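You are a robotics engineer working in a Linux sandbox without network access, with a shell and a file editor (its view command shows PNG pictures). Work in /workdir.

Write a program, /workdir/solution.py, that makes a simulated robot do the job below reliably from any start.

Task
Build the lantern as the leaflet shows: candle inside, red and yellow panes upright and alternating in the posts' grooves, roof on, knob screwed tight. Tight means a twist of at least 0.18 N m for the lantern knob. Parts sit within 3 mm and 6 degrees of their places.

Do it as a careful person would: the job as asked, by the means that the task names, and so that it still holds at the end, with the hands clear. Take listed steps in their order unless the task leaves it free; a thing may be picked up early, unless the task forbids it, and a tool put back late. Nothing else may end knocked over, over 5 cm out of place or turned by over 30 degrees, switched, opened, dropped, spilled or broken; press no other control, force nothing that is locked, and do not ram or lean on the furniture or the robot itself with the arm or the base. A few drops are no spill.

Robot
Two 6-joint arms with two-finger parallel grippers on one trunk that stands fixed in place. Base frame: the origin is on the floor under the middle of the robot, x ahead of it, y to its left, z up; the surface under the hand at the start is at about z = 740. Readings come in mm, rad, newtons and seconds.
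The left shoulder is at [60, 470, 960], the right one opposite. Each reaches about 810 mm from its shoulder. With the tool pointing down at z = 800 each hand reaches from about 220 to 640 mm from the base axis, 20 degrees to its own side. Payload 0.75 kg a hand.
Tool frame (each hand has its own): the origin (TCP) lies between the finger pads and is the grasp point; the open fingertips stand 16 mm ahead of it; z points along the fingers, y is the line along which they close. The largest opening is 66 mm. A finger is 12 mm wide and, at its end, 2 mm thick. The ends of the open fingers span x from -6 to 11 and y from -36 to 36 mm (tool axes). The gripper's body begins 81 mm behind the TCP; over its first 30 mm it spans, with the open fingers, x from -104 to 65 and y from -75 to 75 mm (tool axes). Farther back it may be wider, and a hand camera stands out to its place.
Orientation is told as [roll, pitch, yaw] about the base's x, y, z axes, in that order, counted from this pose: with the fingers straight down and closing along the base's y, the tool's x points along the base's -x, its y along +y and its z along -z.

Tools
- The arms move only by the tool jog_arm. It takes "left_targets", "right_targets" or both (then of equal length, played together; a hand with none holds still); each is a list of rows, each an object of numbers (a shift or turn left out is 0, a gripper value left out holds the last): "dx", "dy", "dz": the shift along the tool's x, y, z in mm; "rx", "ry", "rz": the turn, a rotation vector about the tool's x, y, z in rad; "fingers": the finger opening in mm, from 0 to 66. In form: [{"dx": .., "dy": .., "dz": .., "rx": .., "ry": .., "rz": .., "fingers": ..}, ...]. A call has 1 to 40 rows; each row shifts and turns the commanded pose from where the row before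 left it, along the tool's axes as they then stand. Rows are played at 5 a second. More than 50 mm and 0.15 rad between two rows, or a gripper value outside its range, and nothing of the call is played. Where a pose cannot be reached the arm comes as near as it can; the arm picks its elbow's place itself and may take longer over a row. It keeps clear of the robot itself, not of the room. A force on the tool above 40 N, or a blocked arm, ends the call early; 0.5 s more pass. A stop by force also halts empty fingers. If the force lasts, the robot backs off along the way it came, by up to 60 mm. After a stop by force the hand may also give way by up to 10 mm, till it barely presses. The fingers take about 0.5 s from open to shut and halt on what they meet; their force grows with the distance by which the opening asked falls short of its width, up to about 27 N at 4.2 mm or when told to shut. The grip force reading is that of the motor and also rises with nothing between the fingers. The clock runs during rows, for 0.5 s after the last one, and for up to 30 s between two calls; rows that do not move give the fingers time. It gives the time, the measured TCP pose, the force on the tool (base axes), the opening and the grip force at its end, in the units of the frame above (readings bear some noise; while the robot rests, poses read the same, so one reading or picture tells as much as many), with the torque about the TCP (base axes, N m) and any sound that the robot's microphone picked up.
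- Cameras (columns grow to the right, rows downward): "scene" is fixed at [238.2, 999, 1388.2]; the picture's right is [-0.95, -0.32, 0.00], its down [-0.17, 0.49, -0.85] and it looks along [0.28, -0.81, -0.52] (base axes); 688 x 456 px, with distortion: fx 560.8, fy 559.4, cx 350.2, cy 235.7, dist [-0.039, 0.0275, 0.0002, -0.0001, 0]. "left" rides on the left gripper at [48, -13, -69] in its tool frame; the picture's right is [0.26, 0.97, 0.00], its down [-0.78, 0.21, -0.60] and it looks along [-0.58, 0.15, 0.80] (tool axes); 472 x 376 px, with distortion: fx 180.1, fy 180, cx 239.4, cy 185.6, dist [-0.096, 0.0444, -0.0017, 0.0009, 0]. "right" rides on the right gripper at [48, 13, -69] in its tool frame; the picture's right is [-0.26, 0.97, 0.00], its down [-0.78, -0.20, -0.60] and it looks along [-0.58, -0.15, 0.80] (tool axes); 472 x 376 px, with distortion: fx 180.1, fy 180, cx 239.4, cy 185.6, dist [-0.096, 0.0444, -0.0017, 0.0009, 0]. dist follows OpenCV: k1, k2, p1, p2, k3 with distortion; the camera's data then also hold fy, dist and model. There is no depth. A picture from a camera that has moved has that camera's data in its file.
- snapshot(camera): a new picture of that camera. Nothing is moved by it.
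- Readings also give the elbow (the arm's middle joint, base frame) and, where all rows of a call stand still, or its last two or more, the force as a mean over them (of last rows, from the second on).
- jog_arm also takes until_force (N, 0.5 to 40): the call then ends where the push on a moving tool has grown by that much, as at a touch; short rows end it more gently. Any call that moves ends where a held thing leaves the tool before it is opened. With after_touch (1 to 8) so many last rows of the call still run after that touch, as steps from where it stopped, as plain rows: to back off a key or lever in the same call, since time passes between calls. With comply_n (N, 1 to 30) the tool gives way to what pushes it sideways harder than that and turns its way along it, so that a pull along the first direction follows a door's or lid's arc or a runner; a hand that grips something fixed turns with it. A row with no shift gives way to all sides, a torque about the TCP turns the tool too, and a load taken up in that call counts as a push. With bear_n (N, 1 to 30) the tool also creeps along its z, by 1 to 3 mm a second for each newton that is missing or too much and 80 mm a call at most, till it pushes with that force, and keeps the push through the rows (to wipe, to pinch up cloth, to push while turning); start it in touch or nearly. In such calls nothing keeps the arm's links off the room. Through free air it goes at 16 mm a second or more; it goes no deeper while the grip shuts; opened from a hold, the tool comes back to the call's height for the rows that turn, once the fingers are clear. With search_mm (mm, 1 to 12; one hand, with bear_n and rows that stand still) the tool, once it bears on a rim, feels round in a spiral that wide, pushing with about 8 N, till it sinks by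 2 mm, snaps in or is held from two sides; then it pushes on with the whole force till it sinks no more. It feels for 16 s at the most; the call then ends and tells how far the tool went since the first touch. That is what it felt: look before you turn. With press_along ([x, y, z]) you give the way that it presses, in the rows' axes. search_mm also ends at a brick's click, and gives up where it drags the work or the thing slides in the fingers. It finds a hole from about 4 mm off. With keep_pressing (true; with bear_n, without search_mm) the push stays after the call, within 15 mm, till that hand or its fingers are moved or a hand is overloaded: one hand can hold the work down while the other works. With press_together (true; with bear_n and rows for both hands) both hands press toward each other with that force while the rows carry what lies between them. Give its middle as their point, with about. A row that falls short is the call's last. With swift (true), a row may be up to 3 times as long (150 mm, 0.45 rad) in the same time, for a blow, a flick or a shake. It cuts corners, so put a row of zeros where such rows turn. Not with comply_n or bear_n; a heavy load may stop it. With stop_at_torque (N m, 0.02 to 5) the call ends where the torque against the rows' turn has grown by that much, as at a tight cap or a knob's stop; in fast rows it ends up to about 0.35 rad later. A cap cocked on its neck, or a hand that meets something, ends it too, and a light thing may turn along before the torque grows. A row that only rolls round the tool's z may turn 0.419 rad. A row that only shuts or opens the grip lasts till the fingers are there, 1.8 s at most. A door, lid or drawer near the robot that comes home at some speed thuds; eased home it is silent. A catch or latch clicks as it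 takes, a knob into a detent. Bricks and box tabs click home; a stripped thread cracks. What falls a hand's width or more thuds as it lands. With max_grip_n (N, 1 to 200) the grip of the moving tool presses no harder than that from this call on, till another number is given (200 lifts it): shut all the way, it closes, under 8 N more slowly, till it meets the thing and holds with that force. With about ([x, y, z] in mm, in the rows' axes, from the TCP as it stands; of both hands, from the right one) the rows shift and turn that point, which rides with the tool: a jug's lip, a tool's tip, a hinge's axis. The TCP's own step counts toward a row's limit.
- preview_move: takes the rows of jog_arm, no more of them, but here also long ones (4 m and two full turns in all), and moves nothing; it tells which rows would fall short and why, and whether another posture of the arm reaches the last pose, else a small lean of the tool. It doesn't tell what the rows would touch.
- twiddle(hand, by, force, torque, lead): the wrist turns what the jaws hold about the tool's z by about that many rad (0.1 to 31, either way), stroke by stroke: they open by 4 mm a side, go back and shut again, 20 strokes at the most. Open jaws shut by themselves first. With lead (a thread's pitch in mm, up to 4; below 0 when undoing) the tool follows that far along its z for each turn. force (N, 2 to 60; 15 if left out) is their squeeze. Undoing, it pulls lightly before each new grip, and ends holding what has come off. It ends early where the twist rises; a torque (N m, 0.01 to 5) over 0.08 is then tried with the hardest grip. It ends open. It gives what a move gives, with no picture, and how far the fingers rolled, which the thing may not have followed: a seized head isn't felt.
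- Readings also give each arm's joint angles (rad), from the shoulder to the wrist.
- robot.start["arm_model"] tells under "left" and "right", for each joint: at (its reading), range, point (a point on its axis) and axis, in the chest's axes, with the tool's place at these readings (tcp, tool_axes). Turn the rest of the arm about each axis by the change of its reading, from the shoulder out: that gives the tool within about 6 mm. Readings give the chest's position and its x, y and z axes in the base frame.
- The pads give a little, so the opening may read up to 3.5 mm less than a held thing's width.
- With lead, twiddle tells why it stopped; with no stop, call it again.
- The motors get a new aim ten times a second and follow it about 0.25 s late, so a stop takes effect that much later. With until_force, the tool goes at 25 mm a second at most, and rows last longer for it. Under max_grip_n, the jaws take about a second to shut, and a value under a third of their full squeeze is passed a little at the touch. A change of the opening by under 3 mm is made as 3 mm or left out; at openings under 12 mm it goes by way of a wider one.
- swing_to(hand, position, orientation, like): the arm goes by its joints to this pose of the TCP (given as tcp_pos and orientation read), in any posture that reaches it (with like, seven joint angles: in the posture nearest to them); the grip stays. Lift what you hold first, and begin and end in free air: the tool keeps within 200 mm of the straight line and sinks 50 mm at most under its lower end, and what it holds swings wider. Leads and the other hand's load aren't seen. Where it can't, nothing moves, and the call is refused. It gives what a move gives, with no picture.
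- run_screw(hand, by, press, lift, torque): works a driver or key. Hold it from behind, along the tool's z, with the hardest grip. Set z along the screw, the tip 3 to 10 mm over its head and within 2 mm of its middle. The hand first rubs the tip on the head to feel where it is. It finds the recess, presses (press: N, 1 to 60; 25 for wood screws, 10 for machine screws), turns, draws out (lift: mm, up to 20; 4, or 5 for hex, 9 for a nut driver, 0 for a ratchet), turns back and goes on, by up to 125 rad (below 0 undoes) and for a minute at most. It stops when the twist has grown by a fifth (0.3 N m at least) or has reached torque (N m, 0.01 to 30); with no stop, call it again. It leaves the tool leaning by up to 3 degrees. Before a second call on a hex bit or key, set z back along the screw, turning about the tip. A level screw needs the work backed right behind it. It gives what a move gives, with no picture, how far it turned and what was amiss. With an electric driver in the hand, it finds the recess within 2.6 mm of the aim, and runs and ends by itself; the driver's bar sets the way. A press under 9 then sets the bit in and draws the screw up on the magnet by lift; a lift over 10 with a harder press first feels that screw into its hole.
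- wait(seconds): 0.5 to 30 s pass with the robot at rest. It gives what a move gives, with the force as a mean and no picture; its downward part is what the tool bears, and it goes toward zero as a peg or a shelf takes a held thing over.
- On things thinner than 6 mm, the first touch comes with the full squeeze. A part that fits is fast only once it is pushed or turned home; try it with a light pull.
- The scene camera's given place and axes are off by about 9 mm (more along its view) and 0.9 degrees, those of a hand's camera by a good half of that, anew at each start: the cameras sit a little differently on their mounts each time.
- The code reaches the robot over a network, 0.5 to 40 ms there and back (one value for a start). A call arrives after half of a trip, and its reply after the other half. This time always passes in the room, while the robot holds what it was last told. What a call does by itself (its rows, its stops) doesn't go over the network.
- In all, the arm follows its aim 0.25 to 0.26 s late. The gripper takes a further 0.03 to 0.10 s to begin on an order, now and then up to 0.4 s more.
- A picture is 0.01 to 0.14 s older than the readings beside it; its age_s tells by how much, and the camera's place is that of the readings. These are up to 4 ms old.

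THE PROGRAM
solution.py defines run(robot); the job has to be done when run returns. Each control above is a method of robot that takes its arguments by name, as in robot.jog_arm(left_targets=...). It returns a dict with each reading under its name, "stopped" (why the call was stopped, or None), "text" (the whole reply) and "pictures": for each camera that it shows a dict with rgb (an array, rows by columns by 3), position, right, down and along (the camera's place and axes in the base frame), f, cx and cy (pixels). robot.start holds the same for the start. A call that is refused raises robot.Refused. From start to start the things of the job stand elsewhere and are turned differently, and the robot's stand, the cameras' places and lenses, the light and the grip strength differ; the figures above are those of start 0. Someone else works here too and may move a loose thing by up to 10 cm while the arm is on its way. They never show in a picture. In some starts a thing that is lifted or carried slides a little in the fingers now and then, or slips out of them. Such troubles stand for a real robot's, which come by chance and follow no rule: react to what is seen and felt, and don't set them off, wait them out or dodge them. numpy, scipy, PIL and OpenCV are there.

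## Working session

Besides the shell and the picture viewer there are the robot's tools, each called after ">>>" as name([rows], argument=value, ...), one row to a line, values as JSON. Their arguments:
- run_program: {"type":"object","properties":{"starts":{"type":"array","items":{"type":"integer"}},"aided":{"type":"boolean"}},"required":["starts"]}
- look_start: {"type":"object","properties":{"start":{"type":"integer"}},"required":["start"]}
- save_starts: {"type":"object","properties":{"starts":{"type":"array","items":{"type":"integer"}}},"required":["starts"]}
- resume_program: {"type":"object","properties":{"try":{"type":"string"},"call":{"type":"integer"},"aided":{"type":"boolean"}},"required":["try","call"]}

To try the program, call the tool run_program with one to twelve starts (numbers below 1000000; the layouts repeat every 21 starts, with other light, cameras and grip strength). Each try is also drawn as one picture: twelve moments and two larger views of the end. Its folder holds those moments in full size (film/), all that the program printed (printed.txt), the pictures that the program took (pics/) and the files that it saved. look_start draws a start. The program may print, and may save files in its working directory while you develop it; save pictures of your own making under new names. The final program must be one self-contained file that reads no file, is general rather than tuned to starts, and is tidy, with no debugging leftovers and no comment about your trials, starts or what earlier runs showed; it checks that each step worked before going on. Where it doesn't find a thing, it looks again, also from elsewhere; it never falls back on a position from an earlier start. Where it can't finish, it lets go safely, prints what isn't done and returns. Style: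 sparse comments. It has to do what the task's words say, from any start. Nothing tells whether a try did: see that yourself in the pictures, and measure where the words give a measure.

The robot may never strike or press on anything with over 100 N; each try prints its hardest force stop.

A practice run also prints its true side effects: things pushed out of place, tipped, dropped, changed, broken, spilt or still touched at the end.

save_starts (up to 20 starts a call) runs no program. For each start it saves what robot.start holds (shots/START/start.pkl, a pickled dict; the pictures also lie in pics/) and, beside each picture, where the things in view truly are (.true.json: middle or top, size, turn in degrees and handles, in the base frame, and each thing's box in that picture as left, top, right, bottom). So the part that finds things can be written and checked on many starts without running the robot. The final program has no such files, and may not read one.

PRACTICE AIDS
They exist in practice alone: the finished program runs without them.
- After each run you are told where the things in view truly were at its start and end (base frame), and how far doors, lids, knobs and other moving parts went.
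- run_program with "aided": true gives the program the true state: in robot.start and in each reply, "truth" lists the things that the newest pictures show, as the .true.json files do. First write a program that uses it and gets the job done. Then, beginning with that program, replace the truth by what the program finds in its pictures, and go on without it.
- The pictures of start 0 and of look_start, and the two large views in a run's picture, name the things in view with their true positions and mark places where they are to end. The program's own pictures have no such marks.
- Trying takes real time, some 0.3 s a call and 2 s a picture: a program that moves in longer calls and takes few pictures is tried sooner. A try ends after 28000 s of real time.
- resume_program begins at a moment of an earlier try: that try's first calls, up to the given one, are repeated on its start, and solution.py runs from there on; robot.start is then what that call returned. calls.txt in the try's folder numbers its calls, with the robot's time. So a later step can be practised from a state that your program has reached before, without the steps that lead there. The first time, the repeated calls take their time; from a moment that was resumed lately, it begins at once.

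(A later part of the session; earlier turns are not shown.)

```bash
cd /workdir; cat src/a_geom.py src/b_shapes.py src/c_vision.py
```

```text
"""Builds the festival lantern: candle, posts, panes, roof, knob. Lengths in mm, angles in rad."""
from collections import Counter
from contextlib import contextmanager, suppress
from functools import lru_cache
from heapq import heappop, heappush
from itertools import islice

import cv2
import numpy as np
from scipy.spatial import ConvexHull
from scipy.spatial.distance import cdist
from scipy.spatial.transform import Rotation

TABLE_Z = 740.0
SIXTH = np.pi / 3
UP = np.array([0.0, 0.0, 1.0])
DOWN = np.diag([-1.0, 1.0, -1.0])


class Trouble(Exception):
    """A step did not work."""


class Lost(Trouble):
    def __init__(self, body):
        super().__init__(f'the {body.name} is not where it was')
        body.missing = True


SETBACKS = Trouble, ValueError


# ---------------------------------------------------------------- geometry

def rx(a):
    c, s = np.cos(a), np.sin(a)
    return np.array([[1, 0, 0], [0, c, -s], [0, s, c]])


def ry(a):
    c, s = np.cos(a), np.sin(a)
    return np.array([[c, 0, s], [0, 1, 0], [-s, 0, c]])


def rz(a):
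    c, s = np.cos(a), np.sin(a)
    return np.array([[c, -s, 0], [s, c, 0], [0, 0, 1]])


def mat(v):
    return cv2.Rodrigues(np.array(v, float))[0]


def rv(R):
    return Rotation.from_matrix(R).as_rotvec()


def tf(p=(0, 0, 0), R=None):
    T = np.eye(4)
    T[:3, 3] = p
    if R is not None:
        T[:3, :3] = R
    return T


def turn(R):
    return tf(R=R)


def lift(z):
    return tf((0, 0, z))


def inv(T):
    return tf(-T[:3, :3].T @ T[:3, 3], T[:3, :3].T)


def apply(T, X):
    return np.asarray(X) @ T[:3, :3].T + T[:3, 3]


def flat(x, y, yaw, z=TABLE_Z):
    return tf((x, y, z), rz(yaw))


def yaw_of(T):
    return np.arctan2(T[1, 0], T[0, 0])


def twist(A, B):
    """Shift and turn, in room axes, that take pose A to pose B."""
    S = B[:3, :3] @ A[:3, :3].T
    return np.r_[B[:3, 3] - A[:3, 3], rv(S)]


def between(A, B, t):
    d = twist(A, B) * t
    return tf(A[:3, 3] + d[:3], mat(d[3:]) @ A[:3, :3])


def norm(v):
    return np.linalg.norm(v, axis=-1)


def unit(v):
    v = np.asarray(v, float)
    return v / np.maximum(norm(v), 1e-12)[..., None]


def leaning(p, heading, tilt, roll=0.0):
    """A tool pose. Without roll the fingers close level; a tilt above 0 puts the camera low."""
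    return tf(p, rz(heading) @ rx(roll) @ ry(-tilt) @ DOWN)


def lean_of(T):
    heading, roll = np.arctan2(-T[0, 1], T[1, 1]), np.arcsin(np.clip(T[2, 1], -1, 1))
    z = T[:3, 2] @ rz(heading) @ rx(roll)
    return heading, np.arctan2(z[0], -z[2]), roll


def first(pair):
    return pair[0]


def circle(n):
    return np.arange(n) * 2 * np.pi / n


def turns(n):
    return np.array([turn(rz(a)) for a in circle(n)])


def wrap(a, period=2 * np.pi):
    return (a + period / 2) % period - period / 2


def grid(*axes):
    return np.stack(np.meshgrid(*axes, indexing='ij'), -1).reshape(-1, len(axes))


def ring(r, n):
    return r * np.c_[np.cos(circle(n)), np.sin(circle(n))]


def rect(length, width, x=0.0, y=0.0):
    return np.array([[1, -1], [1, 1], [-1, 1], [-1, -1]]) * [length / 2, width / 2] + [x, y]


class Solid:
    """A convex prism or frustum. Its edges are looked for in pictures unless it is mute."""

    def __init__(self, poly, z0, z1, colour, top=None, at=None, smooth=False, mute=False, lid=None):
        n = len(poly)
        lo = np.c_[poly, np.broadcast_to(z0, n)].astype(float)
        hi = np.c_[poly if top is None else top, np.broadcast_to(z1, n)].astype(float)
        if at is not None:
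            lo, hi = apply(at, lo), apply(at, hi)
        i = np.arange(n)
        j = np.roll(i, -1)
        sides = unit(np.cross(hi[j] - lo, hi - lo[j]))
        up, down = (unit(np.cross(v[n // 3] - v[0], v[2 * n // 3] - v[0])) for v in (hi, lo))
        self.normals = np.vstack([sides, up, -down])
        self.offsets = np.r_[(sides * lo).sum(1), up @ hi[0], -down @ lo[0]]
        light = np.full(n + 2, .85) if smooth else .75 + .25 * np.clip(self.normals[:, 2], 0, 1)
        self.colour, self.colours = colour, np.outer(light, colour)
        self.colours[n] = lid or self.colours[n]
        self.corners = np.vstack([lo, hi])
        k = 0 if mute else 3 * n
        self.a = np.vstack([hi, lo, lo[j]])[:k]
        self.b = np.vstack([hi[j], lo[j], hi[j]])[:k]
        self.n1 = self.normals[np.r_[i, i, i]][:k]
        self.n2 = self.normals[np.r_[[n] * n, [n + 1] * n, j]][:k]
        self.smooth = np.r_[[False] * 2 * n, [smooth] * n][:k]


class Shape:
    def __init__(self, *solids):
        self.solids = solids
        for key in ('a', 'b', 'n1', 'n2', 'smooth', 'corners'):
            setattr(self, key, np.concatenate([getattr(s, key) for s in solids]))
        self.middle = (self.corners.min(0) + self.corners.max(0)) / 2
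        self.radius = norm(self.corners - self.middle).max()
        along = [np.linspace(a, b, int(norm(b - a) / 9) + 2) for a, b in zip(self.a, self.b)]
        points = np.vstack([self.corners, *along])
        self.points = points[np.unique(np.round(points / 5), axis=0, return_index=True)[1]]


def cast(scene, eye, rays):
    """Where the rays eye + t * ray first hit one of the (shape, pose) pairs, and the colour there."""
    t = np.full(len(rays), 1e9)
    colour = np.ones((len(rays), 3))
    ways = unit(rays)
    for shape, T in scene:
        to_middle = apply(T, shape.middle) - eye
        near = np.flatnonzero(to_middle @ to_middle - (ways @ to_middle) ** 2 < shape.radius ** 2)
        if not len(near):
            continue
        origin = (eye - T[:3, 3]) @ T[:3, :3]
        local = (rays[near] @ T[:3, :3]).T
        for solid in shape.solids:
            slope = solid.normals @ local
            slope[np.abs(slope) < 1e-12] = 1e-12
            u = (solid.offsets - solid.normals @ origin)[:, None] / slope
            entries = np.where(slope < 0, u, -1e9)
            enter, leave = entries.max(0), np.where(slope > 0, u, 1e9).min(0)
            hit = (enter < leave) & (leave > 0) & (enter < t[near])
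            t[near[hit]] = enter[hit]
            colour[near[hit]] = solid.colours[entries[:, hit].argmax(0)]
    return t, colour
# ---------------------------------------------------------------- the parts

# Colours are relative to the white of the table; ANY stands for one that cannot be foreseen.
WOOD, GOLD, RED, PINE = (.5, .26, .22), (.82, .6, .15), (.8, .16, .1), (.9, .73, .5)
YELLOW, WAX, STEEL = (1.05, .85, .42), (1.13, 1.06, .95), (.7, .68, .65)
BLACK, GREY, ANY = (.05, .03, .03), (.2, .19, .18), (np.nan,) * 3

DECK, ROD_TOP, POST_RING = 29.0, 200.0, 72.0
TENON, POST_TOP = 14.0, 112.0
PANE_WIDTH, PANE_HEIGHT = 62.0, 108.0
CANDLE_HEIGHT, ROOF_HEIGHT = 70.0, 56.0


def lathe(colour, *profile, sides=16, lid=None):
    return [Solid(ring(r0, sides), z0, z1, colour, top=ring(r1, sides), smooth=True, lid=lid)
            for (r0, z0), (r1, z1) in zip(profile, profile[1:])]


BASE = Shape(
    Solid(ring(100, 6), 0, 5.9, GOLD), Solid(ring(92.9, 6), 5.9, DECK, WOOD),
    *lathe(STEEL, (3, DECK), (3, ROD_TOP), sides=12),
    *[Solid(rect(11.7, 7.6, POST_RING), DECK - 1, DECK + .02, BLACK, at=turn(rz(a))) for a in circle(6)])
ROOF = Shape(
    Solid(ring(104.7, 6), 9.2, 38, RED, top=ring(17, 6)), *lathe(GOLD, (17, 33), (17, ROOF_HEIGHT), sides=24),
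    *[Solid(rect(14, 5, 105), 3, 16, GOLD, at=turn(rz(a)), mute=True) for a in circle(6)])
POST_RACK = Shape(Solid(rect(100.2, 170), 0, 22.3, PINE))
PANE_RACK = Shape(Solid(rect(270.2, 110), 0, 20.3, PINE))
POST = Shape(*[Solid(section, 0, POST_TOP, WOOD) for section in (
    [(9, -5.2), (9, 5.2), (0, 10.4), (0, -10.4)], [(0, 10.4), (-2.8, 8.8), (0, 4)], [(0, -4), (-2.8, -8.8), (0, -10.4)],
    [(-3.7, -2.5), (-3.7, 2.5), (-6.2, 6.8), (-9, 5.2), (-9, -5.2), (-6.2, -6.8)],
    [(0, -4.6), (0, 4.6), (-3.8, 2.5), (-3.8, -2.5)])],
    Solid(rect(11, 7), 2 - TENON, 0, WOOD), Solid(rect(7.5, 3.5), -TENON, 2 - TENON, WOOD, top=rect(11, 7)))
PANES = {colour: Shape(Solid(rect(PANE_WIDTH, 3), 0, PANE_HEIGHT, colour)) for colour in (RED, YELLOW, ANY)}
CANDLE = Shape(
    *lathe(GOLD, (16.8, 0), (16.8, 15.2)), *lathe(WAX, (16.2, 15.2), (16.2, CANDLE_HEIGHT), lid=(1.15, 1.12, 1.08)),
    *lathe(GREY, (3.7, CANDLE_HEIGHT - 1), (3.7, CANDLE_HEIGHT + .02), sides=12))
KNOB = Shape(*lathe(GOLD, (13.8, 0), (13.8, 18.2), (6.4, 25.5), (7.8, 32), (.6, 40.4)),
             *lathe(BLACK, (3.6, -.02), (3.6, 1), sides=12))
STAND = Shape(Solid(rect(400, 1400, -6), 0, 843, ANY),
              *[Solid(rect(260, 220, 45, y), 843, 895, ANY) for y in (470, -470)])


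def finger_section(side, x0, x1, y0, y1):
    return rect(x1 - x0, y1 - y0, (x0 + x1) / 2, side * (y0 + y1) / 2)


FINGERTIPS = {side: Shape(
    Solid(finger_section(side, -12, 14.4, 3, 14.8), -14, 16, GREY, top=finger_section(side, -1.4, 8.5, .1, 1.6)),
    Solid(finger_section(side, -14, 16, 2, 17), -20, -13, ANY, mute=True)) for side in (1, -1)}
FINGERS = {side: Shape(
    Solid(finger_section(side, -26, 26, 5, 31), -48, 16, ANY, top=finger_section(side, -1.4, 8.5, 0, 1.6)),
    Solid(finger_section(side, -26, 31, 4, 29), -62, -44, ANY, top=finger_section(side, -26, 27, 4, 31)),
    Solid(finger_section(side, -26, 38, -2, 24), -85, -60, ANY)) for side in (1, -1)}
# ---------------------------------------------------------------- pictures

TONE = np.array([[.3, .9, .5], [.4, -.9, .5], [.3, 0, -1]], np.float32)


class View:
    """One picture. T is the camera's pose, free marks the pixels that the fingers do not hide."""

    def __init__(self, picture):
        self.rgb = np.asarray(picture['rgb'])[..., :3]
        self.height, self.width = self.rgb.shape[:2]
        self.f = np.array([picture['f'], picture.get('fy', picture['f'])], float)
        self.centre = np.array([picture['cx'], picture['cy']], float)
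        self.dist = np.asarray(picture.get('dist', np.zeros(5)), float)
        u, _, v = np.linalg.svd(np.c_[picture['right'], picture['down'], picture['along']])
        self.told = tf(picture['position'], u @ v)
        self.T = self.told
        pixels = self.rgb.reshape(-1, 3)[::7].astype(float)
        bright = pixels.max(1)
        pale = pixels[(pixels.min(1) > .75 * bright) & (bright >= np.percentile(bright, 70))]
        white = np.median(pale, 0) if len(pale) > 50 else np.full(3, 200.0)
        self.img = (self.rgb / np.maximum(white, 120)).astype(np.float32)
        self.tone = self.img @ TONE
        self.free = np.ones((self.height, self.width), bool)
        self.blurs, self.outlines, self.camera, self.reading = {}, {}, None, None

    def blurred(self, blur):
        if blur not in self.blurs:
            self.blurs[blur] = cv2.GaussianBlur(self.tone, (0, 0), blur)
        return self.blurs[blur]

    def project(self, X):
        P = apply(inv(self.T), X)
        z = np.maximum(P[..., 2], 1.0)
        x, y = P[..., 0] / z, P[..., 1] / z
        r = np.minimum(x * x + y * y, 4)
        k1, k2, p1, p2, k3 = self.dist
        g = 1 + r * (k1 + r * (k2 + r * k3))
        uv = np.stack([x * g + 2 * p1 * x * y + p2 * (r + 2 * x * x),
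                       y * g + p1 * (r + 2 * y * y) + 2 * p2 * x * y], -1)
        return np.where(P[..., 2:] > 10, uv * self.f + self.centre, -1e4)

    def rays(self, uv):
        K = np.array([[self.f[0], 0, self.centre[0]], [0, self.f[1], self.centre[1]], [0, 0, 1]])
        xy = cv2.undistortPointsIter(np.asarray(uv, float).reshape(-1, 1, 2), K, self.dist, None, None, (3, 30, 1e-4))
        return np.c_[xy[:, 0], np.ones(len(xy))] @ self.T[:3, :3].T

    def sees(self, uv):
        u, v = uv[..., 0], uv[..., 1]
        inside = (u > 3) & (u < self.width - 4) & (v > 3) & (v < self.height - 4)
        return inside & self.free[np.clip(v + .5, 0, self.height - 1).astype(int),
                                  np.clip(u + .5, 0, self.width - 1).astype(int)]

    def hide(self, scene, margin=7):
        us, vs = np.arange(1, self.width, 3), np.arange(1, self.height, 3)
        hit = cast(scene, self.T[:3, 3], self.rays(grid(us, vs)))[0] < 1e8
        mask = cv2.resize(hit.reshape(len(us), -1).T.astype(np.uint8), (self.width, self.height))
        self.free = self.free & (cv2.dilate(mask, np.ones((margin, margin))) == 0)

    def hide_balls(self, B):
        mask = np.zeros(self.free.shape, np.uint8)
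        depth = apply(inv(self.T), B[:, :3])[:, 2]
        for uv, z, r in zip(self.project(B[:, :3]), depth, B[:, 3]):
            if z > r and np.abs(uv).max() < 1500:
                cv2.circle(mask, tuple(np.round(uv).astype(int).tolist()), int(1.15 * r / z * self.f[0] + 3), 1, -1)
        self.free = self.free & (mask == 0)

    def sees_past(self, B, X):
        """Which points are in the picture and not in line with one of some balls."""
        to_balls = B[:, :3] - self.T[:3, 3]
        misses = norm(to_balls)[:, None] ** 2 - (to_balls @ unit(X - self.T[:3, 3]).T) ** 2
        return self.sees(self.project(X)) & (misses > (1.15 * B[:, 3:] + 6) ** 2).all(0)

    def slopes(self, X):
        """Pixels per mm of shift along each room axis: points x 2 x 3."""
        return np.stack([self.project(X + d) - self.project(X - d) for d in np.eye(3) * .01], -1) * 50


def sample(image, uv):
    maps = uv.reshape(len(uv), -1, 2).astype(np.float32)
    parts = [cv2.remap(image, m[..., 0], m[..., 1], cv2.INTER_LINEAR, borderMode=cv2.BORDER_REPLICATE)
             for m in np.array_split(maps, len(maps) // 30000 + 1)]
    return np.concatenate(parts).reshape(uv.shape[:-1] + image.shape[2:])


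class Outline:
    """The visible edge points of a shape, with the step in colour that is due across each."""

    def __init__(self, view, shape, T, others=(), gap=2.5):
        eye = view.T[:3, 3]
        origin = (eye - T[:3, 3]) @ T[:3, :3]
        front1, front2 = (((origin - shape.a) * n).sum(1) > 0 for n in (shape.n1, shape.n2))
        edge = np.flatnonzero(np.where(shape.smooth, front1 ^ front2, front1 | front2))
        a, b = unit(shape.a[edge] - origin), unit(shape.b[edge] - origin)
        pixels = norm(a - b) * view.f[0]
        count = np.clip(np.round(pixels / gap), pixels > .8, 80).astype(int)
        t = (np.arange(count.sum()) - np.repeat(np.cumsum(count) - count, count) + .5) / np.repeat(count, count)
        edge = np.repeat(edge, count)
        near, far = norm(shape.a[edge] - origin), norm(shape.b[edge] - origin)
        t = t * near / (t * near + (1 - t) * far)
        X = shape.a[edge] + t[:, None] * (shape.b[edge] - shape.a[edge])
        keep = view.sees(view.project(apply(T, X)))
        edge, X, t = edge[keep], X[keep], t[keep]
        W = apply(T, X)
        uv, ray = view.project(W), W - eye
        along = unit(shape.b[edge] - shape.a[edge]) @ T[:3, :3].T
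        side = unit(np.cross(ray, along)) * norm(ray)[:, None] / view.f[0]
        outward = (shape.n1[edge] + shape.n2[edge]) @ T[:3, :3].T * .03
        hit, colour = cast([(shape, T), *others], eye,
                           np.vstack([ray + outward] + [ray + k * side for k in (.7, -.7, 2, -2)]))
        colour = colour.reshape(5, len(ray), 3)
        step = (colour[1] - colour[2]) @ TONE
        normal = unit(view.project(W + .1 * along) - uv)[:, ::-1] * [-1, 1]
        normal *= np.sign(((view.project(W + side) - uv) * normal).sum(1))[:, None]
        clean = np.nan_to_num(norm(colour[3] - colour[1]) + norm(colour[4] - colour[2]), nan=9) < .25
        keep = ((1 - hit[:len(ray)]) * norm(ray) < .3) & (np.nan_to_num(norm(step)) > .11)
        self.edge, self.t, self.X, self.uv, self.normal, self.step, self.clean = (
            v[keep] for v in (edge, t, X, uv, normal, step, clean))
        self.found, self.weight = self.uv, np.zeros(len(self.uv))

    def __len__(self):
        return len(self.uv)

    def agreement(self, view, uv, blur, pick=slice(None)):
        """How well the steps show at uv (trials x points x 2), from 0 to 1 for each trial."""
        image = view.blurred(blur)
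        normal, step = self.normal[pick] * blur, self.step[pick]
        seen = sample(image, uv + normal) - sample(image, uv - normal)
        along = (seen * unit(step)).sum(-1)
        return (np.clip(along / (.35 * norm(step)), 0, 1) * np.clip(along / (norm(seen) + 1e-6), 0, 1)
                * view.sees(uv)).mean(-1)

    def match(self, view, reach, around=None):
        """Finds each point's step within reach pixels along its normal."""
        around = self.uv if around is None else around
        s = np.arange(-reach - 1.5, reach + 1.51, .5)
        tangent = self.normal[:, ::-1] * [1, -1]
        uv = (around[:, None, None] + s[None, :, None, None] * self.normal[:, None, None]
              + np.array([-1., 0, 1])[None, None, :, None] * tangent[:, None, None])
        profile = sample(view.tone, uv).mean(2)
        seen, s = profile[:, 3:] - profile[:, :-3], (s[3:] + s[:-3]) / 2
        along = np.einsum('nsc,nc->ns', seen, unit(self.step))
        strength = np.minimum(along, .5 * norm(self.step)[:, None]) * np.clip(along / (norm(seen) + 1e-6), 0, 1)
        peak = (along[:, 1:-1] >= along[:, :-2]) & (along[:, 1:-1] > along[:, 2:])
        score = np.where(peak, strength[:, 1:-1] * (1 - .5 * (s[1:-1] / (reach + .5)) ** 2), 0)
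        i, j = np.arange(len(self)), score.argmax(1) + 1
        a, b, c = along[i, j - 1], along[i, j], along[i, j + 1]
        offset = s[j] + .25 * np.clip((a - c) / np.minimum(a - 2 * b + c, -1e-6), -1, 1)
        self.found = around + offset[:, None] * self.normal
        self.weight = np.clip((score[i, j - 1] - .025) / .06, 0, 1) * np.where(self.clean, 1, .3) * view.sees(self.found)

    def misses(self, view, T):
        return ((view.project(apply(T, self.X)) - self.found) * self.normal).sum(1)

    def fit(self, view, T):
        good = (self.weight > 0) & (np.abs(self.misses(view, T)) < 1)
        return np.average(good, weights=np.minimum(norm(self.step), .5) * np.where(self.clean, 1, .4))


# ---------------------------------------------------------------- what is known

class Belief:
    """One Gaussian over the arms' errors and the poses of all things, in named blocks."""

    def __init__(self):
        self.x, self.P, self.blocks = np.zeros(0), np.zeros((0, 0)), {}

    def reset(self, name, sigma):
        if name not in self.blocks:
            self.blocks[name] = np.arange(len(sigma)) + len(self.x)
            self.x, self.P = np.pad(self.x, (0, len(sigma))), np.pad(self.P, (0, len(sigma)))
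        i = self.blocks[name]
        self.x[i] = self.P[i, :] = self.P[:, i] = 0
        self.loosen(name, sigma)

    def loosen(self, name, sigma, basis=None):
        i = self.blocks[name]
        root = np.diag(sigma) if basis is None else basis * sigma
        self.P[np.ix_(i, i)] += root @ root.T

    def __getitem__(self, name):
        return self.x[self.blocks[name]]

    def slopes(self, pose, names):
        """The twist of pose() per unit of each state."""
        J, start = np.zeros((6, len(self.x))), pose()
        for i in np.concatenate([self.blocks[n] for n in names]):
            if self.P[i, i] > 0:
                self.x[i] += 1e-5
                moved = pose()
                self.x[i] -= 1e-5
                S = moved[:3, :3] @ start[:3, :3].T
                J[:, i] = np.r_[moved[:3, 3] - start[:3, 3], S[2, 1], S[0, 2], S[1, 0]] * 1e5
        return J


class Body:
    """A thing whose pose is that of its holder (None for the room), a seat on it and a small unknown rest."""

    def __init__(self, belief, name, shape):
        self.belief, self.name, self.shape = belief, name, shape
        self.holder = self.seat = self.grasp = None
        self.fit, self.points, self.missing = 0.0, 0, False

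    def put(self, holder, seat, sigma=np.zeros(6)):
        self.holder, self.seat = holder, seat
        self.belief.reset(self.name, sigma)

    def loosen(self, sigma, frame):
        """Adds doubt along and about the axes of a frame in the room."""
        F = inv(self.pose()) @ frame
        R = F[:3, :3]
        self.belief.loosen(self.name, sigma, np.block([[R, np.cross(F[:3, 3], R.T).T], [np.zeros((3, 3)), R]]))

    def middle(self):
        return apply(self.pose(), self.shape.middle)

    def root(self):
        """The body that bears this one and is itself in a hand or on the table."""
        return self.holder.root() if isinstance(self.holder, Body) else self

    def local(self):
        d = self.belief[self.name]
        return self.seat @ tf(d[:3], mat(d[3:]))

    def pose(self):
        return self.local() if self.holder is None else self.holder.pose() @ self.local()

    def names(self):
        return [self.name] + ([] if self.holder is None else self.holder.names())

    def seen(self, fit=.6, points=12):
        return self.fit >= fit and self.points >= points


def relative_slopes(belief, camera, body, camera_slopes):
    """Twist of the body against the camera, about the body's origin, per unit of each state."""
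    J = belief.slopes(body.pose, body.names()) - camera_slopes
    J[:3] -= np.cross(camera_slopes[3:].T, body.pose()[:3, 3] - camera.pose()[:3, 3]).T
    return J


def twist_slopes(view, T, X, pivot=None):
    """Pixels per unit of twist of the pose T about its origin or a pivot: points x 2 x 6."""
    W = apply(T, X)
    A = view.slopes(W)
    return np.concatenate([A, np.cross((W - (T[:3, 3] if pivot is None else pivot))[:, None], A)], 2)


def search(parts, spread, effort=1.0):
    """The (score, twist) that lays some (view, outline, slopes) best on their pictures; spread is its covariance."""
    total = sum(len(outline) for _, outline, _ in parts)
    pick = slice(None, None, total // 120 + 1)
    values, vectors = np.linalg.eigh(spread)
    root = vectors * np.sqrt(np.maximum(values, 0))
    Bs = [A[pick] @ root for _, _, A in parts]
    B = np.concatenate(Bs)
    sharpness = np.einsum('nck,ncl->kl', B, B) / len(B)
    rng = np.random.default_rng(0)
    mean, cov = np.zeros(6), np.eye(6) * 1.4
    for count, blur in ((2500, 2.2), (700, 1.7), (400, 1.3), (300, 1.0)):
        trials = np.vstack([mean, rng.multivariate_normal(mean, cov, int(count * effort))])
        score = sum(outline.agreement(view, outline.uv[pick] + np.moveaxis(B @ trials.T, 2, 0), blur, pick) * len(outline)
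                    for (view, outline, _), B in zip(parts, Bs)) / total
        order = np.argsort(.004 * (trials ** 2).sum(1) - score)
        mean = trials[order[0]]
        near = trials[order[:int(25 * effort ** .5)]] - mean
        cov = np.linalg.inv(np.linalg.inv(near.T @ near / len(near) + np.eye(6) * 1e-3) + sharpness / (1.5 * blur) ** 2)
    return score[order[0]], root @ mean


def absorb(belief, view, camera, bodies, backdrop):
    """Updates the belief with the edges of the bodies in one picture, leaving out those that do not fit."""
    x0, bodies = belief.x.copy(), list(bodies)
    while bodies:
        belief.x = x0.copy()
        H, outlines = fit_edges(belief, view, camera, bodies, backdrop)
        for body in bodies:
            outline = outlines.get(body)
            body.points = len(outline) if outline else 0
            body.fit = outline.fit(view, body.pose()) if outline else 0.0
        bad = [b for b in outlines if b.fit < .45]
        if not bad:
            P = np.linalg.solve(np.eye(len(H)) + belief.P @ H, belief.P)
            belief.P = (P + P.T) / 2
            view.outlines = outlines
            return
        worst = min(b.fit for b in bad)
        bodies = [b for b in outlines if b.fit >= min(.45, worst + .15)]
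    belief.x = x0
    view.T = camera.pose()


def fit_edges(belief, view, camera, bodies, backdrop):
    x0, n = belief.x.copy(), len(belief.x)
    H, outlines = np.zeros((n, n)), {}
    for stage in range(3):
        view.T = camera.pose()
        scene = {b: (b.shape, b.pose()) for b in [*backdrop, *bodies]}
        camera_slopes = belief.slopes(camera.pose, camera.names())
        outlines, slopes = {}, {}
        for body in bodies:
            outline = Outline(view, *scene[body], [v for b, v in scene.items() if b is not body])
            if len(outline) < 8:
                continue
            J = relative_slopes(belief, camera, body, camera_slopes)
            around, reach = None, (3, 2.5, 1.5)[stage]
            if stage == 0:
                A, spread = twist_slopes(view, body.pose(), outline.X), J @ belief.P @ J.T
                if np.einsum('nck,kl,ncl->', A, spread, A) / len(A) > 1.5 ** 2:
                    around = outline.uv + A @ search([(view, outline, A)], spread)[1]
            outline.match(view, reach, around)
            outlines[body], slopes[body] = outline, J
        for step in range(3):
            H, g = np.zeros((n, n)), np.zeros(n)
            for body, outline in outlines.items():
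                T = body.pose()
                A = np.einsum('nc,nck->nk', outline.normal, twist_slopes(view, T, outline.X))
                miss = outline.misses(view, T)
                # The points of one edge share much of their error.
                w = outline.weight / (.3 ** 2 + .2 ** 2 * np.bincount(outline.edge)[outline.edge])
                if stage or step:
                    w = w / (1 + (miss / (1.5, .8, .5)[stage]) ** 2)
                H += slopes[body].T @ (A.T @ (w[:, None] * A)) @ slopes[body]
                g += slopes[body].T @ (A.T @ (w * miss))
            belief.x = x0 + np.linalg.solve(np.eye(n) + belief.P @ H, belief.P @ (H @ (belief.x - x0) - g))
            view.T = camera.pose()
    return H, outlines
```

```bash
cd /workdir; cat src/d_arm.py src/e_space.py
```

```text
# ---------------------------------------------------------------- the arms

UPPER_ARM, FOREARM, HAND = np.array([59.55, 0, 300.0]), 300.0, 199.7
FRICTION = np.array([3.3, 11, 7, 1.5, 1.5, 5]) * 1e-3
JITTER = np.array([1.2, 1.5, 1.8, 2.5, 2.5, 2.5]) * 1e-3
LOW = np.array([-3.0, -1.7, .3, -3.0, .1, -2.95])
HIGH = np.array([3.0, 1.205, 2.9, 3.0, 2.14, 2.95])
PINCH = np.array([3.5, 0, 10])


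def within_limits(q):
    return ((q > LOW) & (q < HIGH)).all()


def balls(lo, hi, r):
    """Rows of x, y, z and radius that fill a box."""
    counts = np.ceil((np.subtract(hi, lo) - 2 * r) / (1.4 * r) - .01).astype(int) + 1
    X = grid(*[np.linspace(a + r, b - r, n) if n > 1 else [(a + b) / 2] for a, b, n in zip(lo, hi, counts)])
    return np.c_[X, np.full(len(X), r)]


def finger_balls(z):
    x0, x1, y0, y1 = (np.interp(z, (-85, -48, -14, 16), v) for v in (
        (-26, -26, -12, -1.4), (36, 26, 14.4, 8.5), (0, 5, 3, 0), (26, 31, 14.8, 2.4)))
    r = (y1 - y0) / 2
    return [(x, y0 + r, z, r) for x in np.linspace(x0 + r, x1 - r, 3)]


FINGER_BALLS = np.vstack([finger_balls(z) for z in (14.5, 9, 2, -7, -18, -31, -46, -66)])
HAND_BALLS = np.vstack([
    balls((-31, -78, -103), (38, 78, -78), 12.5), balls((-36, -30, -205), (33, 30, -100), 30),
    balls((-109, -27, -138), (-50, 27, -78), 14), balls((34, -26, -90), (68, 26, -59), 12), (0, 0, -HAND, 48)])


def hand_balls(opening):
    finger = FINGER_BALLS + [0, opening / 2, 0, 0]
    return np.vstack([finger, finger * [1, -1, 1, 1], HAND_BALLS])


class Camera:
    """A camera on a hand or in the room, with the unknown error of its mount."""

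    def __init__(self, belief, name, arm, told, sigma):
        self.belief, self.name, self.arm, self.mount = belief, name, arm, told
        belief.reset(name + ' camera', sigma)

    def pose(self):
        d = self.belief[self.name + ' camera']
        T = self.mount @ tf(d[:3], mat(d[3:]))
        return T if self.arm is None else self.arm.pose() @ T

    def names(self):
        return [self.name + ' camera'] + ([] if self.arm is None else self.arm.names())


class Arm:
    """One arm. Joint vectors are readings; poses are true ones, as far as the belief knows them."""

    def __init__(self, robot, belief, name):
        self.robot, self.belief, self.name = robot, belief, name
        self.side = 1 if name == 'left' else -1
        self.signs = np.array([-self.side, 1, 1, -self.side, 1, -self.side])
        model, chest = robot.start['arm_model'][name], robot.start['chest position']
        self.shoulder = np.round(np.add(model['point'][1], chest))
        belief.reset(name + ' zeros', [.02, .012, .012, .06, .05, .06])
        belief.reset(name + ' stand', [9, 7, 4, .004, .004])
        self.command, self.lag, self.way = None, np.zeros((2, 6)), np.zeros(6)
        self.read(robot.start)
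        told = View(robot.start['pictures'][name]).told
        self.camera = Camera(belief, name, self, inv(self.chain(self.q)) @ told, [4, 4, 8, .008, .008, .008])
        self.tips = {side: Body(belief, f'{name} finger {side}', FINGERTIPS[side]) for side in (1, -1)}

    def chain(self, q):
        upper = rz(q[0]) @ ry(q[1])
        fore = upper @ ry(q[2])
        R = fore @ rz(q[3]) @ ry(q[4]) @ rz(q[5])
        return tf(self.shoulder + upper @ UPPER_ARM + fore[:, 2] * FOREARM + R[:, 2] * HAND, R)

    def unchain(self, T):
        """The joint angles for a tool pose, or a stack of them, with the elbow up; NaN out of reach."""
        x, y, z = (T[..., :3, 3] - T[..., :3, 2] * HAND - self.shoulder).T
        upper, crook = norm(UPPER_ARM), np.arctan2(UPPER_ARM[0], UPPER_ARM[2])
        cos = (x * x + y * y + z * z - upper ** 2 - FOREARM ** 2) / (2 * upper * FOREARM)
        bend, pan = np.arccos(np.where(cos > 1, np.nan, cos)), np.arctan2(y, x)
        slant = np.arctan2(np.hypot(x, y), z) + np.arctan2(upper * np.sin(bend), FOREARM + upper * np.cos(bend))
        X, Y, Z = T[..., 0, :3].T, T[..., 1, :3].T, T[..., 2, :3].T
        X, Y = X * np.cos(pan) + Y * np.sin(pan), Y * np.cos(pan) - X * np.sin(pan)
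        X, Z = X * np.cos(slant) - Z * np.sin(slant), Z * np.cos(slant) + X * np.sin(slant)
        return np.array([pan, slant - bend - crook, bend + crook, np.arctan2(Y[2], X[2]),
                         np.arctan2(np.hypot(X[2], Y[2]), Z[2]), np.arctan2(Z[1], -Z[0])]).T

    def stand(self):
        d = self.belief[self.name + ' stand']
        return tf(self.shoulder + d[:3], rx(d[3]) @ ry(d[4])) @ tf(-self.shoulder)

    def pose_at(self, q):
        return self.stand() @ self.chain(q + self.belief[self.name + ' zeros'] + self.belief[self.name + ' jitter'])

    def pose(self):
        return self.pose_at(self.q)

    def names(self):
        return [self.name + part for part in (' zeros', ' stand', ' jitter')]

    def solve(self, T):
        """The readings at which the tool truly has the pose T."""
        return self.unchain(inv(self.stand()) @ T) - self.belief[self.name + ' zeros'] - self.belief[self.name + ' jitter']

    def joints_for(self, T):
        q = self.solve(T)
        if not within_limits(q):
            raise Trouble(f'the {self.name} arm cannot reach a pose')
        return q

    def balls(self, q, T, opening, load=()):
        """The arm as balls in the room, with the points of a load given in the tool's frame."""
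        B = np.vstack([hand_balls(opening), np.c_[np.reshape(load, (-1, 3)), np.zeros(len(load))]])
        elbow = self.shoulder + rz(q[0]) @ ry(q[1]) @ UPPER_ARM
        links = np.vstack([np.linspace(self.shoulder, elbow, 6), np.linspace(elbow, apply(T, (0, 0, -HAND)), 8)[1:-1]])
        return np.vstack([np.c_[apply(T, B[:, :3]), B[:, 3]], np.c_[links, np.full(len(links), 45)]])

    def read(self, reply):
        q = np.array(reply[self.name + '_joint angles'], float)[[0, 1, 3, 4, 5, 6]] * self.signs
        roll, pitch, yaw = reply[self.name + '_orientation']
        other = self.unchain(tf(reply[self.name + '_tcp_pos'], rz(yaw) @ ry(pitch) @ rx(roll) @ DOWN))
        self.q = (q + other) / 2 if np.abs(other - q).max() < .008 else q
        self.opening = reply[self.name + '_grip_width']
        self.reply = reply
        self.belief.reset(self.name + ' jitter', JITTER)

    def sag(self, q):
        """How far each joint's aim has to lead for the arm's own weight."""
        upper, fore = np.sin(q[1] + .2), np.sin(q[1] + q[2])
        forearm = rz(q[0]) @ ry(q[1] + q[2])
        load = np.cross(self.chain(q)[:3, 2], -UP)
        pitch, roll, wrist = load @ forearm[:, 1], load @ forearm[:, 2], load @ (forearm @ rz(q[3]))[:, 1]
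        return -1e-3 * np.array([0, 14 * upper + 8 * fore + 3 * pitch, 13 * fore + 2 * pitch, 6 * roll, 6 * wrist, 0])

    def aim_for(self, q, way):
        lag = np.where(way > 0, self.lag[0], np.where(way < 0, self.lag[1], self.lag.mean(0)))
        return q + self.sag(q) + way * FRICTION + lag

    def take_over(self):
        """At the start and after a stop, gives the arm an aim that is known, close to where it stands."""
        if self.command is not None:
            return
        self.command = self.q + self.sag(self.q)
        T = self.chain(self.command)
        like = np.insert(self.command * self.signs, 2, 0)
        with suppress(self.robot.Refused):
            self.read(self.robot.swing_to(
                hand=self.name, position=T[:3, 3].tolist(), like=like.tolist(),
                orientation=Rotation.from_matrix(T[:3, :3] @ DOWN).as_euler('xyz').tolist()))

    def send(self, aims, fingers=None, **options):
        """Plays a list of joint aims. Returns why it was stopped, if it was."""
        self.take_over()
        rows, last = [], self.command
        for aim in aims:
            A, B = self.chain(last), self.chain(aim)
            d = twist(A, B)
            count = int(max(norm(d[:3]) / 46, norm(d[3:]) / .14)) + 1
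            for k in range(count):
                step = inv(self.chain(last + (aim - last) * k / count)) @ self.chain(last + (aim - last) * (k + 1) / count)
                rows.append(dict(zip(('dx', 'dy', 'dz', 'rx', 'ry', 'rz'), np.r_[step[:3, 3], rv(step[:3, :3])].tolist())))
            last = aim
        if fingers is not None:
            rows[0]['fingers'] = float(fingers)
        self.command = last
        return self.play(rows, **options)

    def play(self, rows, **options):
        for k in range(0, len(rows), 40):
            reply = self.robot.jog_arm(**{self.name + '_targets': rows[k:k + 40]}, **options)
            self.read(reply)
            if reply['stopped'] or 'out of reach' in reply['text']:
                self.command = None
                return reply['stopped'] or 'out of reach'
        return None

    def roll(self, angle, step, **options):
        """Turns the hand about its own axis and nothing else."""
        self.take_over()
        count = int(abs(angle) / step) + 1
        self.command = self.command + [0, 0, 0, 0, 0, angle]
        self.way[5] = np.sign(angle)
        return self.play([{'rz': float(angle / count)}] * count, **options)

    def follow(self, path, fingers=None, learn=.3, **options):
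        """Goes through a list of joint vectors, one a row, leading each joint by its friction."""
        aims, last, way = [], self.q, np.zeros(6)
        for k, q in enumerate(path):
            ahead = path[min(k + 1, len(path) - 1)] - last
            moving = np.abs(ahead) > 1.2e-3
            way = np.where(moving, np.sign(ahead), way)
            last = np.where(moving, q, last)
            aims.append(self.aim_for(q, way))
        start, self.way = self.q, way
        stopped = self.send(aims, fingers, **options)
        if learn and not stopped:
            miss = np.clip(path[-1] - self.q, -.01, .01) * (np.abs(self.q - start) > 3e-3)
            self.lag += learn * miss * np.array([way > 0, way < 0])
        return stopped

    def move(self, poses, step=30, **options):
        """Goes straight from pose to pose, slowing down at the last."""
        line = [self.pose()]
        for T in poses:
            start, d = line[-1], twist(line[-1], T)
            count = int(max(norm(d[:3]) / step, norm(d[3:]) / .13)) + 1
            line += [between(start, T, (k + 1) / count) for k in range(count)]
        line[-1:] = [between(*line[-2:], share) for share in (.7, .92, 1)]
        path = self.joints_for(np.array(line[1:]))
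        if np.abs(np.diff([self.q, *path], axis=0)).max() > .6:
            raise Trouble(f'the wrist of the {self.name} arm would flip')
        return self.follow(path, **options)

    def settle(self, T, point=(0, 0, 0), within=1.0, tries=5, height=2.0):
        """Nudges the tool until its point lies within so many mm, sideways, of where the pose T has it."""
        self.take_over()
        goal = self.joints_for(T)
        for _ in range(tries):
            miss = apply(self.pose_at(goal), point) - apply(self.pose(), point)
            gap = goal - self.q
            if norm(miss[:2]) < within and abs(miss[2]) < height and np.abs(gap).max() < .012:
                return True
            way = np.sign(gap) * (np.abs(gap) > np.array([1, 2, 2.5, 1.5, 2, 5]) * 1e-3)
            aim = np.where(way == 0, self.command,
                           np.where(way == self.way, self.command + .8 * gap, self.aim_for(goal - .2 * gap, way)))
            self.way = np.where(way == 0, self.way, way)
            if self.send([aim]):
                break
        return False

    def grip(self, opening):
        self.take_over()
        return self.send([self.command] * 3, opening)

    def push(self):
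        return self.reply[self.name + '_wrist_force'][2]

    def torque(self):
        return self.reply[self.name + '_moment'][2]
# ---------------------------------------------------------------- keeping clear

def strain(q):
    """How awkward a posture is: stretched out, or near a wrist's limit or dead point."""
    _, shoulder, elbow, swivel, pitch, roll = q.T
    excess = [shoulder - .9, 8 * (shoulder - 1.11), .95 - elbow, .7 - pitch, 3 * (.35 - pitch), pitch - 1.65, abs(roll) - 2.5]
    cost = ((np.maximum(excess, 0) / .3) ** 2).sum(0)
    fine = ((q > [-2, -1.5, .45, -2.4, .2, -2.82]) & (q < [2, 1.175, 2.75, 2.4, 2, 2.82])).all(-1)
    return np.where(fine, cost + (swivel / 1.8) ** 2 + (roll / 4) ** 2, np.inf)


def station(T):
    """A tool pose as the wrist's place and three angles."""
    return np.r_[apply(T, (0, 0, -HAND)), lean_of(T)]


def station_pose(s):
    return leaning(s[:3], *s[3:]) @ lift(HAND)


def steps(a, b):
    return np.linspace(a, b, int(np.abs((b - a) / [.04, .04, .05, .08, .08, .12]).max()) + 2)[1:]


class Space:
    """The things round one arm, as they stand now."""

    def __init__(self, cell, arm, ignore=(), alone=False):
        self.arm = arm
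        wall = np.array([[-1, 0, 0], UP]), np.array([-240, TABLE_Z + ROD_TOP] if cell.span is None else [-cell.wall(), 1150])
        planes = [(UP[None], np.array([TABLE_Z])), wall]
        planes += [(solid.normals, solid.offsets) for solid in STAND.solids]
        other = cell.other(arm)
        for body in cell.placed():
            T = body.pose()
            if body.root().holder is not arm and body.root() not in ignore and body not in ignore:
                for solid in body.shape.solids:
                    normals = solid.normals @ T[:3, :3].T
                    planes.append((normals, solid.offsets + normals @ T[:3, 3]))
        self.normals, self.offsets = (np.concatenate(v) for v in zip(*planes))
        self.starts = np.cumsum([0] + [len(offsets) for _, offsets in planes[:-1]])
        self.other = None if alone else other.balls(other.q, other.pose(), other.opening)

    def gaps(self, B):
        gaps = np.maximum.reduceat(self.normals @ B[:, :3].T - self.offsets[:, None], self.starts).min(0)
        if self.other is not None:
            gaps = np.minimum(gaps, (cdist(B[:, :3], self.other[:, :3]) - self.other[:, 3]).min(1))
        return gaps - B[:, 3]

    def room(self, T, B):
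        return self.gaps(np.c_[apply(T, B[:, :3]), B[:, 3]]).min()

    def tightness(self, postures, poses, opening, wish=14):
        room = np.inf
        for q, T in zip(postures, poses):
            B = self.arm.balls(q, T, opening)
            gaps = self.gaps(B)
            if gaps.min() < .5:
                return np.inf
            room = min(room, gaps[B[:, 3] > 8].min())
        return (1.5 * max(1 - room / wish, 0)) ** 2

    def ranked(self, ways, opening, extra=0.0, limit=np.inf):
        """Yields (cost, index), easiest first, for those ways (a few poses each) that the hand can pass."""
        postures = self.arm.solve(ways.reshape(-1, 4, 4))
        costs = strain(postures).reshape(ways.shape[:2]).max(1) + extra
        postures = postures.reshape(*ways.shape[:2], 6)
        smooth = np.abs(np.diff(postures, axis=1)).max((1, 2)) < 1.2
        queue = sorted((costs[k], k, False) for k in np.flatnonzero(smooth & (costs < limit)))
        while queue and queue[0][0] < limit:
            cost, k, checked = heappop(queue)
            if checked:
                yield cost, k
            else:
                heappush(queue, (cost + self.tightness(postures[k], ways[k], opening), k, True))


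class Route:
    """The search for a free way between two postures. On a level way the tool keeps its tilt."""

    def __init__(self, space, opening, load, level=False):
        self.space, self.arm, self.opening, self.load, self.level = space, space.arm, opening, load, level

    def balls(self, q):
        return self.arm.balls(q, self.arm.pose_at(q), self.opening, self.load)

    def room(self, q):
        return self.space.gaps(self.balls(q)).min()

    def free(self, way, *ends):
        """Whether the way gains room as it leaves its ends, and keeps it."""
        ends = [(self.balls(q), self.room(q)) for q in ends]
        for q in [*way[::4], *way]:
            B = self.balls(q)
            due = min(14, *[room - 1.5 + .15 * norm(B[:, :3] - end[:, :3]).max() for end, room in ends])
            if self.space.gaps(B).min() < due:
                return False
        return True

    def rungs_above(self, q, longest):
        """Postures a little higher than q, the best first; drawn inward where the arm's reach ends."""
        s = station(self.arm.pose_at(q))
        out = s[:3] - self.arm.shoulder + 20 * UP
        for side in [np.zeros(2), *ring(8, 8)]:
            xy = (out[:2] + side) * min(np.sqrt(longest ** 2 - out[2] ** 2) / norm(out[:2] + side), 1)
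            exact = self.arm.solve(station_pose(np.r_[self.arm.shoulder + [*xy, out[2]], s[3:]]))
            rung = np.clip(exact, LOW + .02, HIGH - .02)
            if np.abs(rung - q).max() < .5 and not (self.level and norm(rung - exact) > 0):
                yield rung, .1 * norm(side)
        if not self.level:
            for bend in (0, .04):
                yield q + [0, -.035 - bend / 2, bend, 0, 0, 0], 1.0

    def ladder(self, q):
        """Postures above one another that give way to things, and the heights of their wrists."""
        wrist = station(self.arm.pose_at(q))[:3] - self.arm.shoulder
        rungs, heights, least = [q], [wrist[2]], min(self.room(q) - 1.5, 6)
        while heights[-1] < 400 and len(rungs) < 40:
            most, best = least, None
            for q, cost in self.rungs_above(rungs[-1], max(585, norm(wrist))):
                room = min(self.room(q), self.room((q + rungs[-1]) / 2) + 1, 16) - cost
                if room > most:
                    most, best = room, q
                if most >= 15:
                    break
            if best is None:
                break
            rungs.append(best)
            heights.append(max(heights[-1], station(self.arm.pose_at(best))[2] - self.arm.shoulder[2]))
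        return rungs, heights

    def bridge(self, a, b, detour):
        if not self.level:
            middle = np.clip((a + b) / 2 + detour * [.2, .2, .25, .5, .4, .3], LOW + .15, HIGH - .15)
            return np.vstack([steps(a, middle), steps(middle, b)])
        A, B = station(self.arm.pose_at(a)), station(self.arm.pose_at(b))
        B[3] = A[3] + min(wrap(B[3] - A[3]) + np.array([-2, 0, 2]) * np.pi,
                          key=lambda spin: abs(spin + (b - a) @ [-1, 0, 0, .5, 0, 1]))
        t = np.linspace(0, 1, int(norm((B - A) / [15, 15, 15, .05, .05, .05])) + 8)[1:, None]
        S = A + t * (B - A) + np.sin(np.pi * t) * detour * [70, 70, 0, .5, 0, 0]
        way = self.arm.solve(np.array([station_pose(s) for s in S]))
        return way if within_limits(way) and np.abs(np.diff([a, *way, b], axis=0)).max() < .3 else None

    def find(self, start, goal, attempts):
        (up, ups), (down, downs) = self.ladder(start), self.ladder(goal)
        rng, floor = np.random.default_rng(0), max(ups[0], downs[0])
        heights = [-np.inf, min(ups[0], downs[0]) + 60, *np.arange(floor, max(ups[-1], downs[-1]) + 40, 40)]
        for attempt in range(attempts):
            height = heights[attempt % len(heights)]
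            i, j = min(np.searchsorted(ups, height), len(up) - 1), min(np.searchsorted(downs, height), len(down) - 1)
            bridge = self.bridge(up[i], down[j], rng.normal(0, min(attempt // len(heights) / 4, 1.3), 6))
            if bridge is not None and self.free(bridge, up[i], down[j]):
                return np.array([*up[:i + 1], *bridge, *down[:j][::-1]])
        return None

    def pace(self, way):
        """Spreads a way over rows, slower near things and at its ends."""
        B = np.array([self.balls(q) for q in way])
        length = norm(np.diff(B[..., :3], axis=0)).max(1)
        gone = np.cumsum(length) - length / 2
        room = np.array([self.space.gaps(b).min() for b in B])
        speed = np.minimum(.4 * (room[1:] + room[:-1]), 8 + .5 * np.minimum(2 * gone, length.sum() - gone))
        rows = np.maximum(length / np.clip(speed, 9, 25 if self.level else 46), norm(np.diff(way, axis=0)) / .14)
        clock = np.r_[0, np.cumsum(rows + 1e-6)]
        return np.array([np.interp(np.linspace(0, clock[-1], int(clock[-1]) + 2)[1:], clock, q) for q in way.T]).T
```

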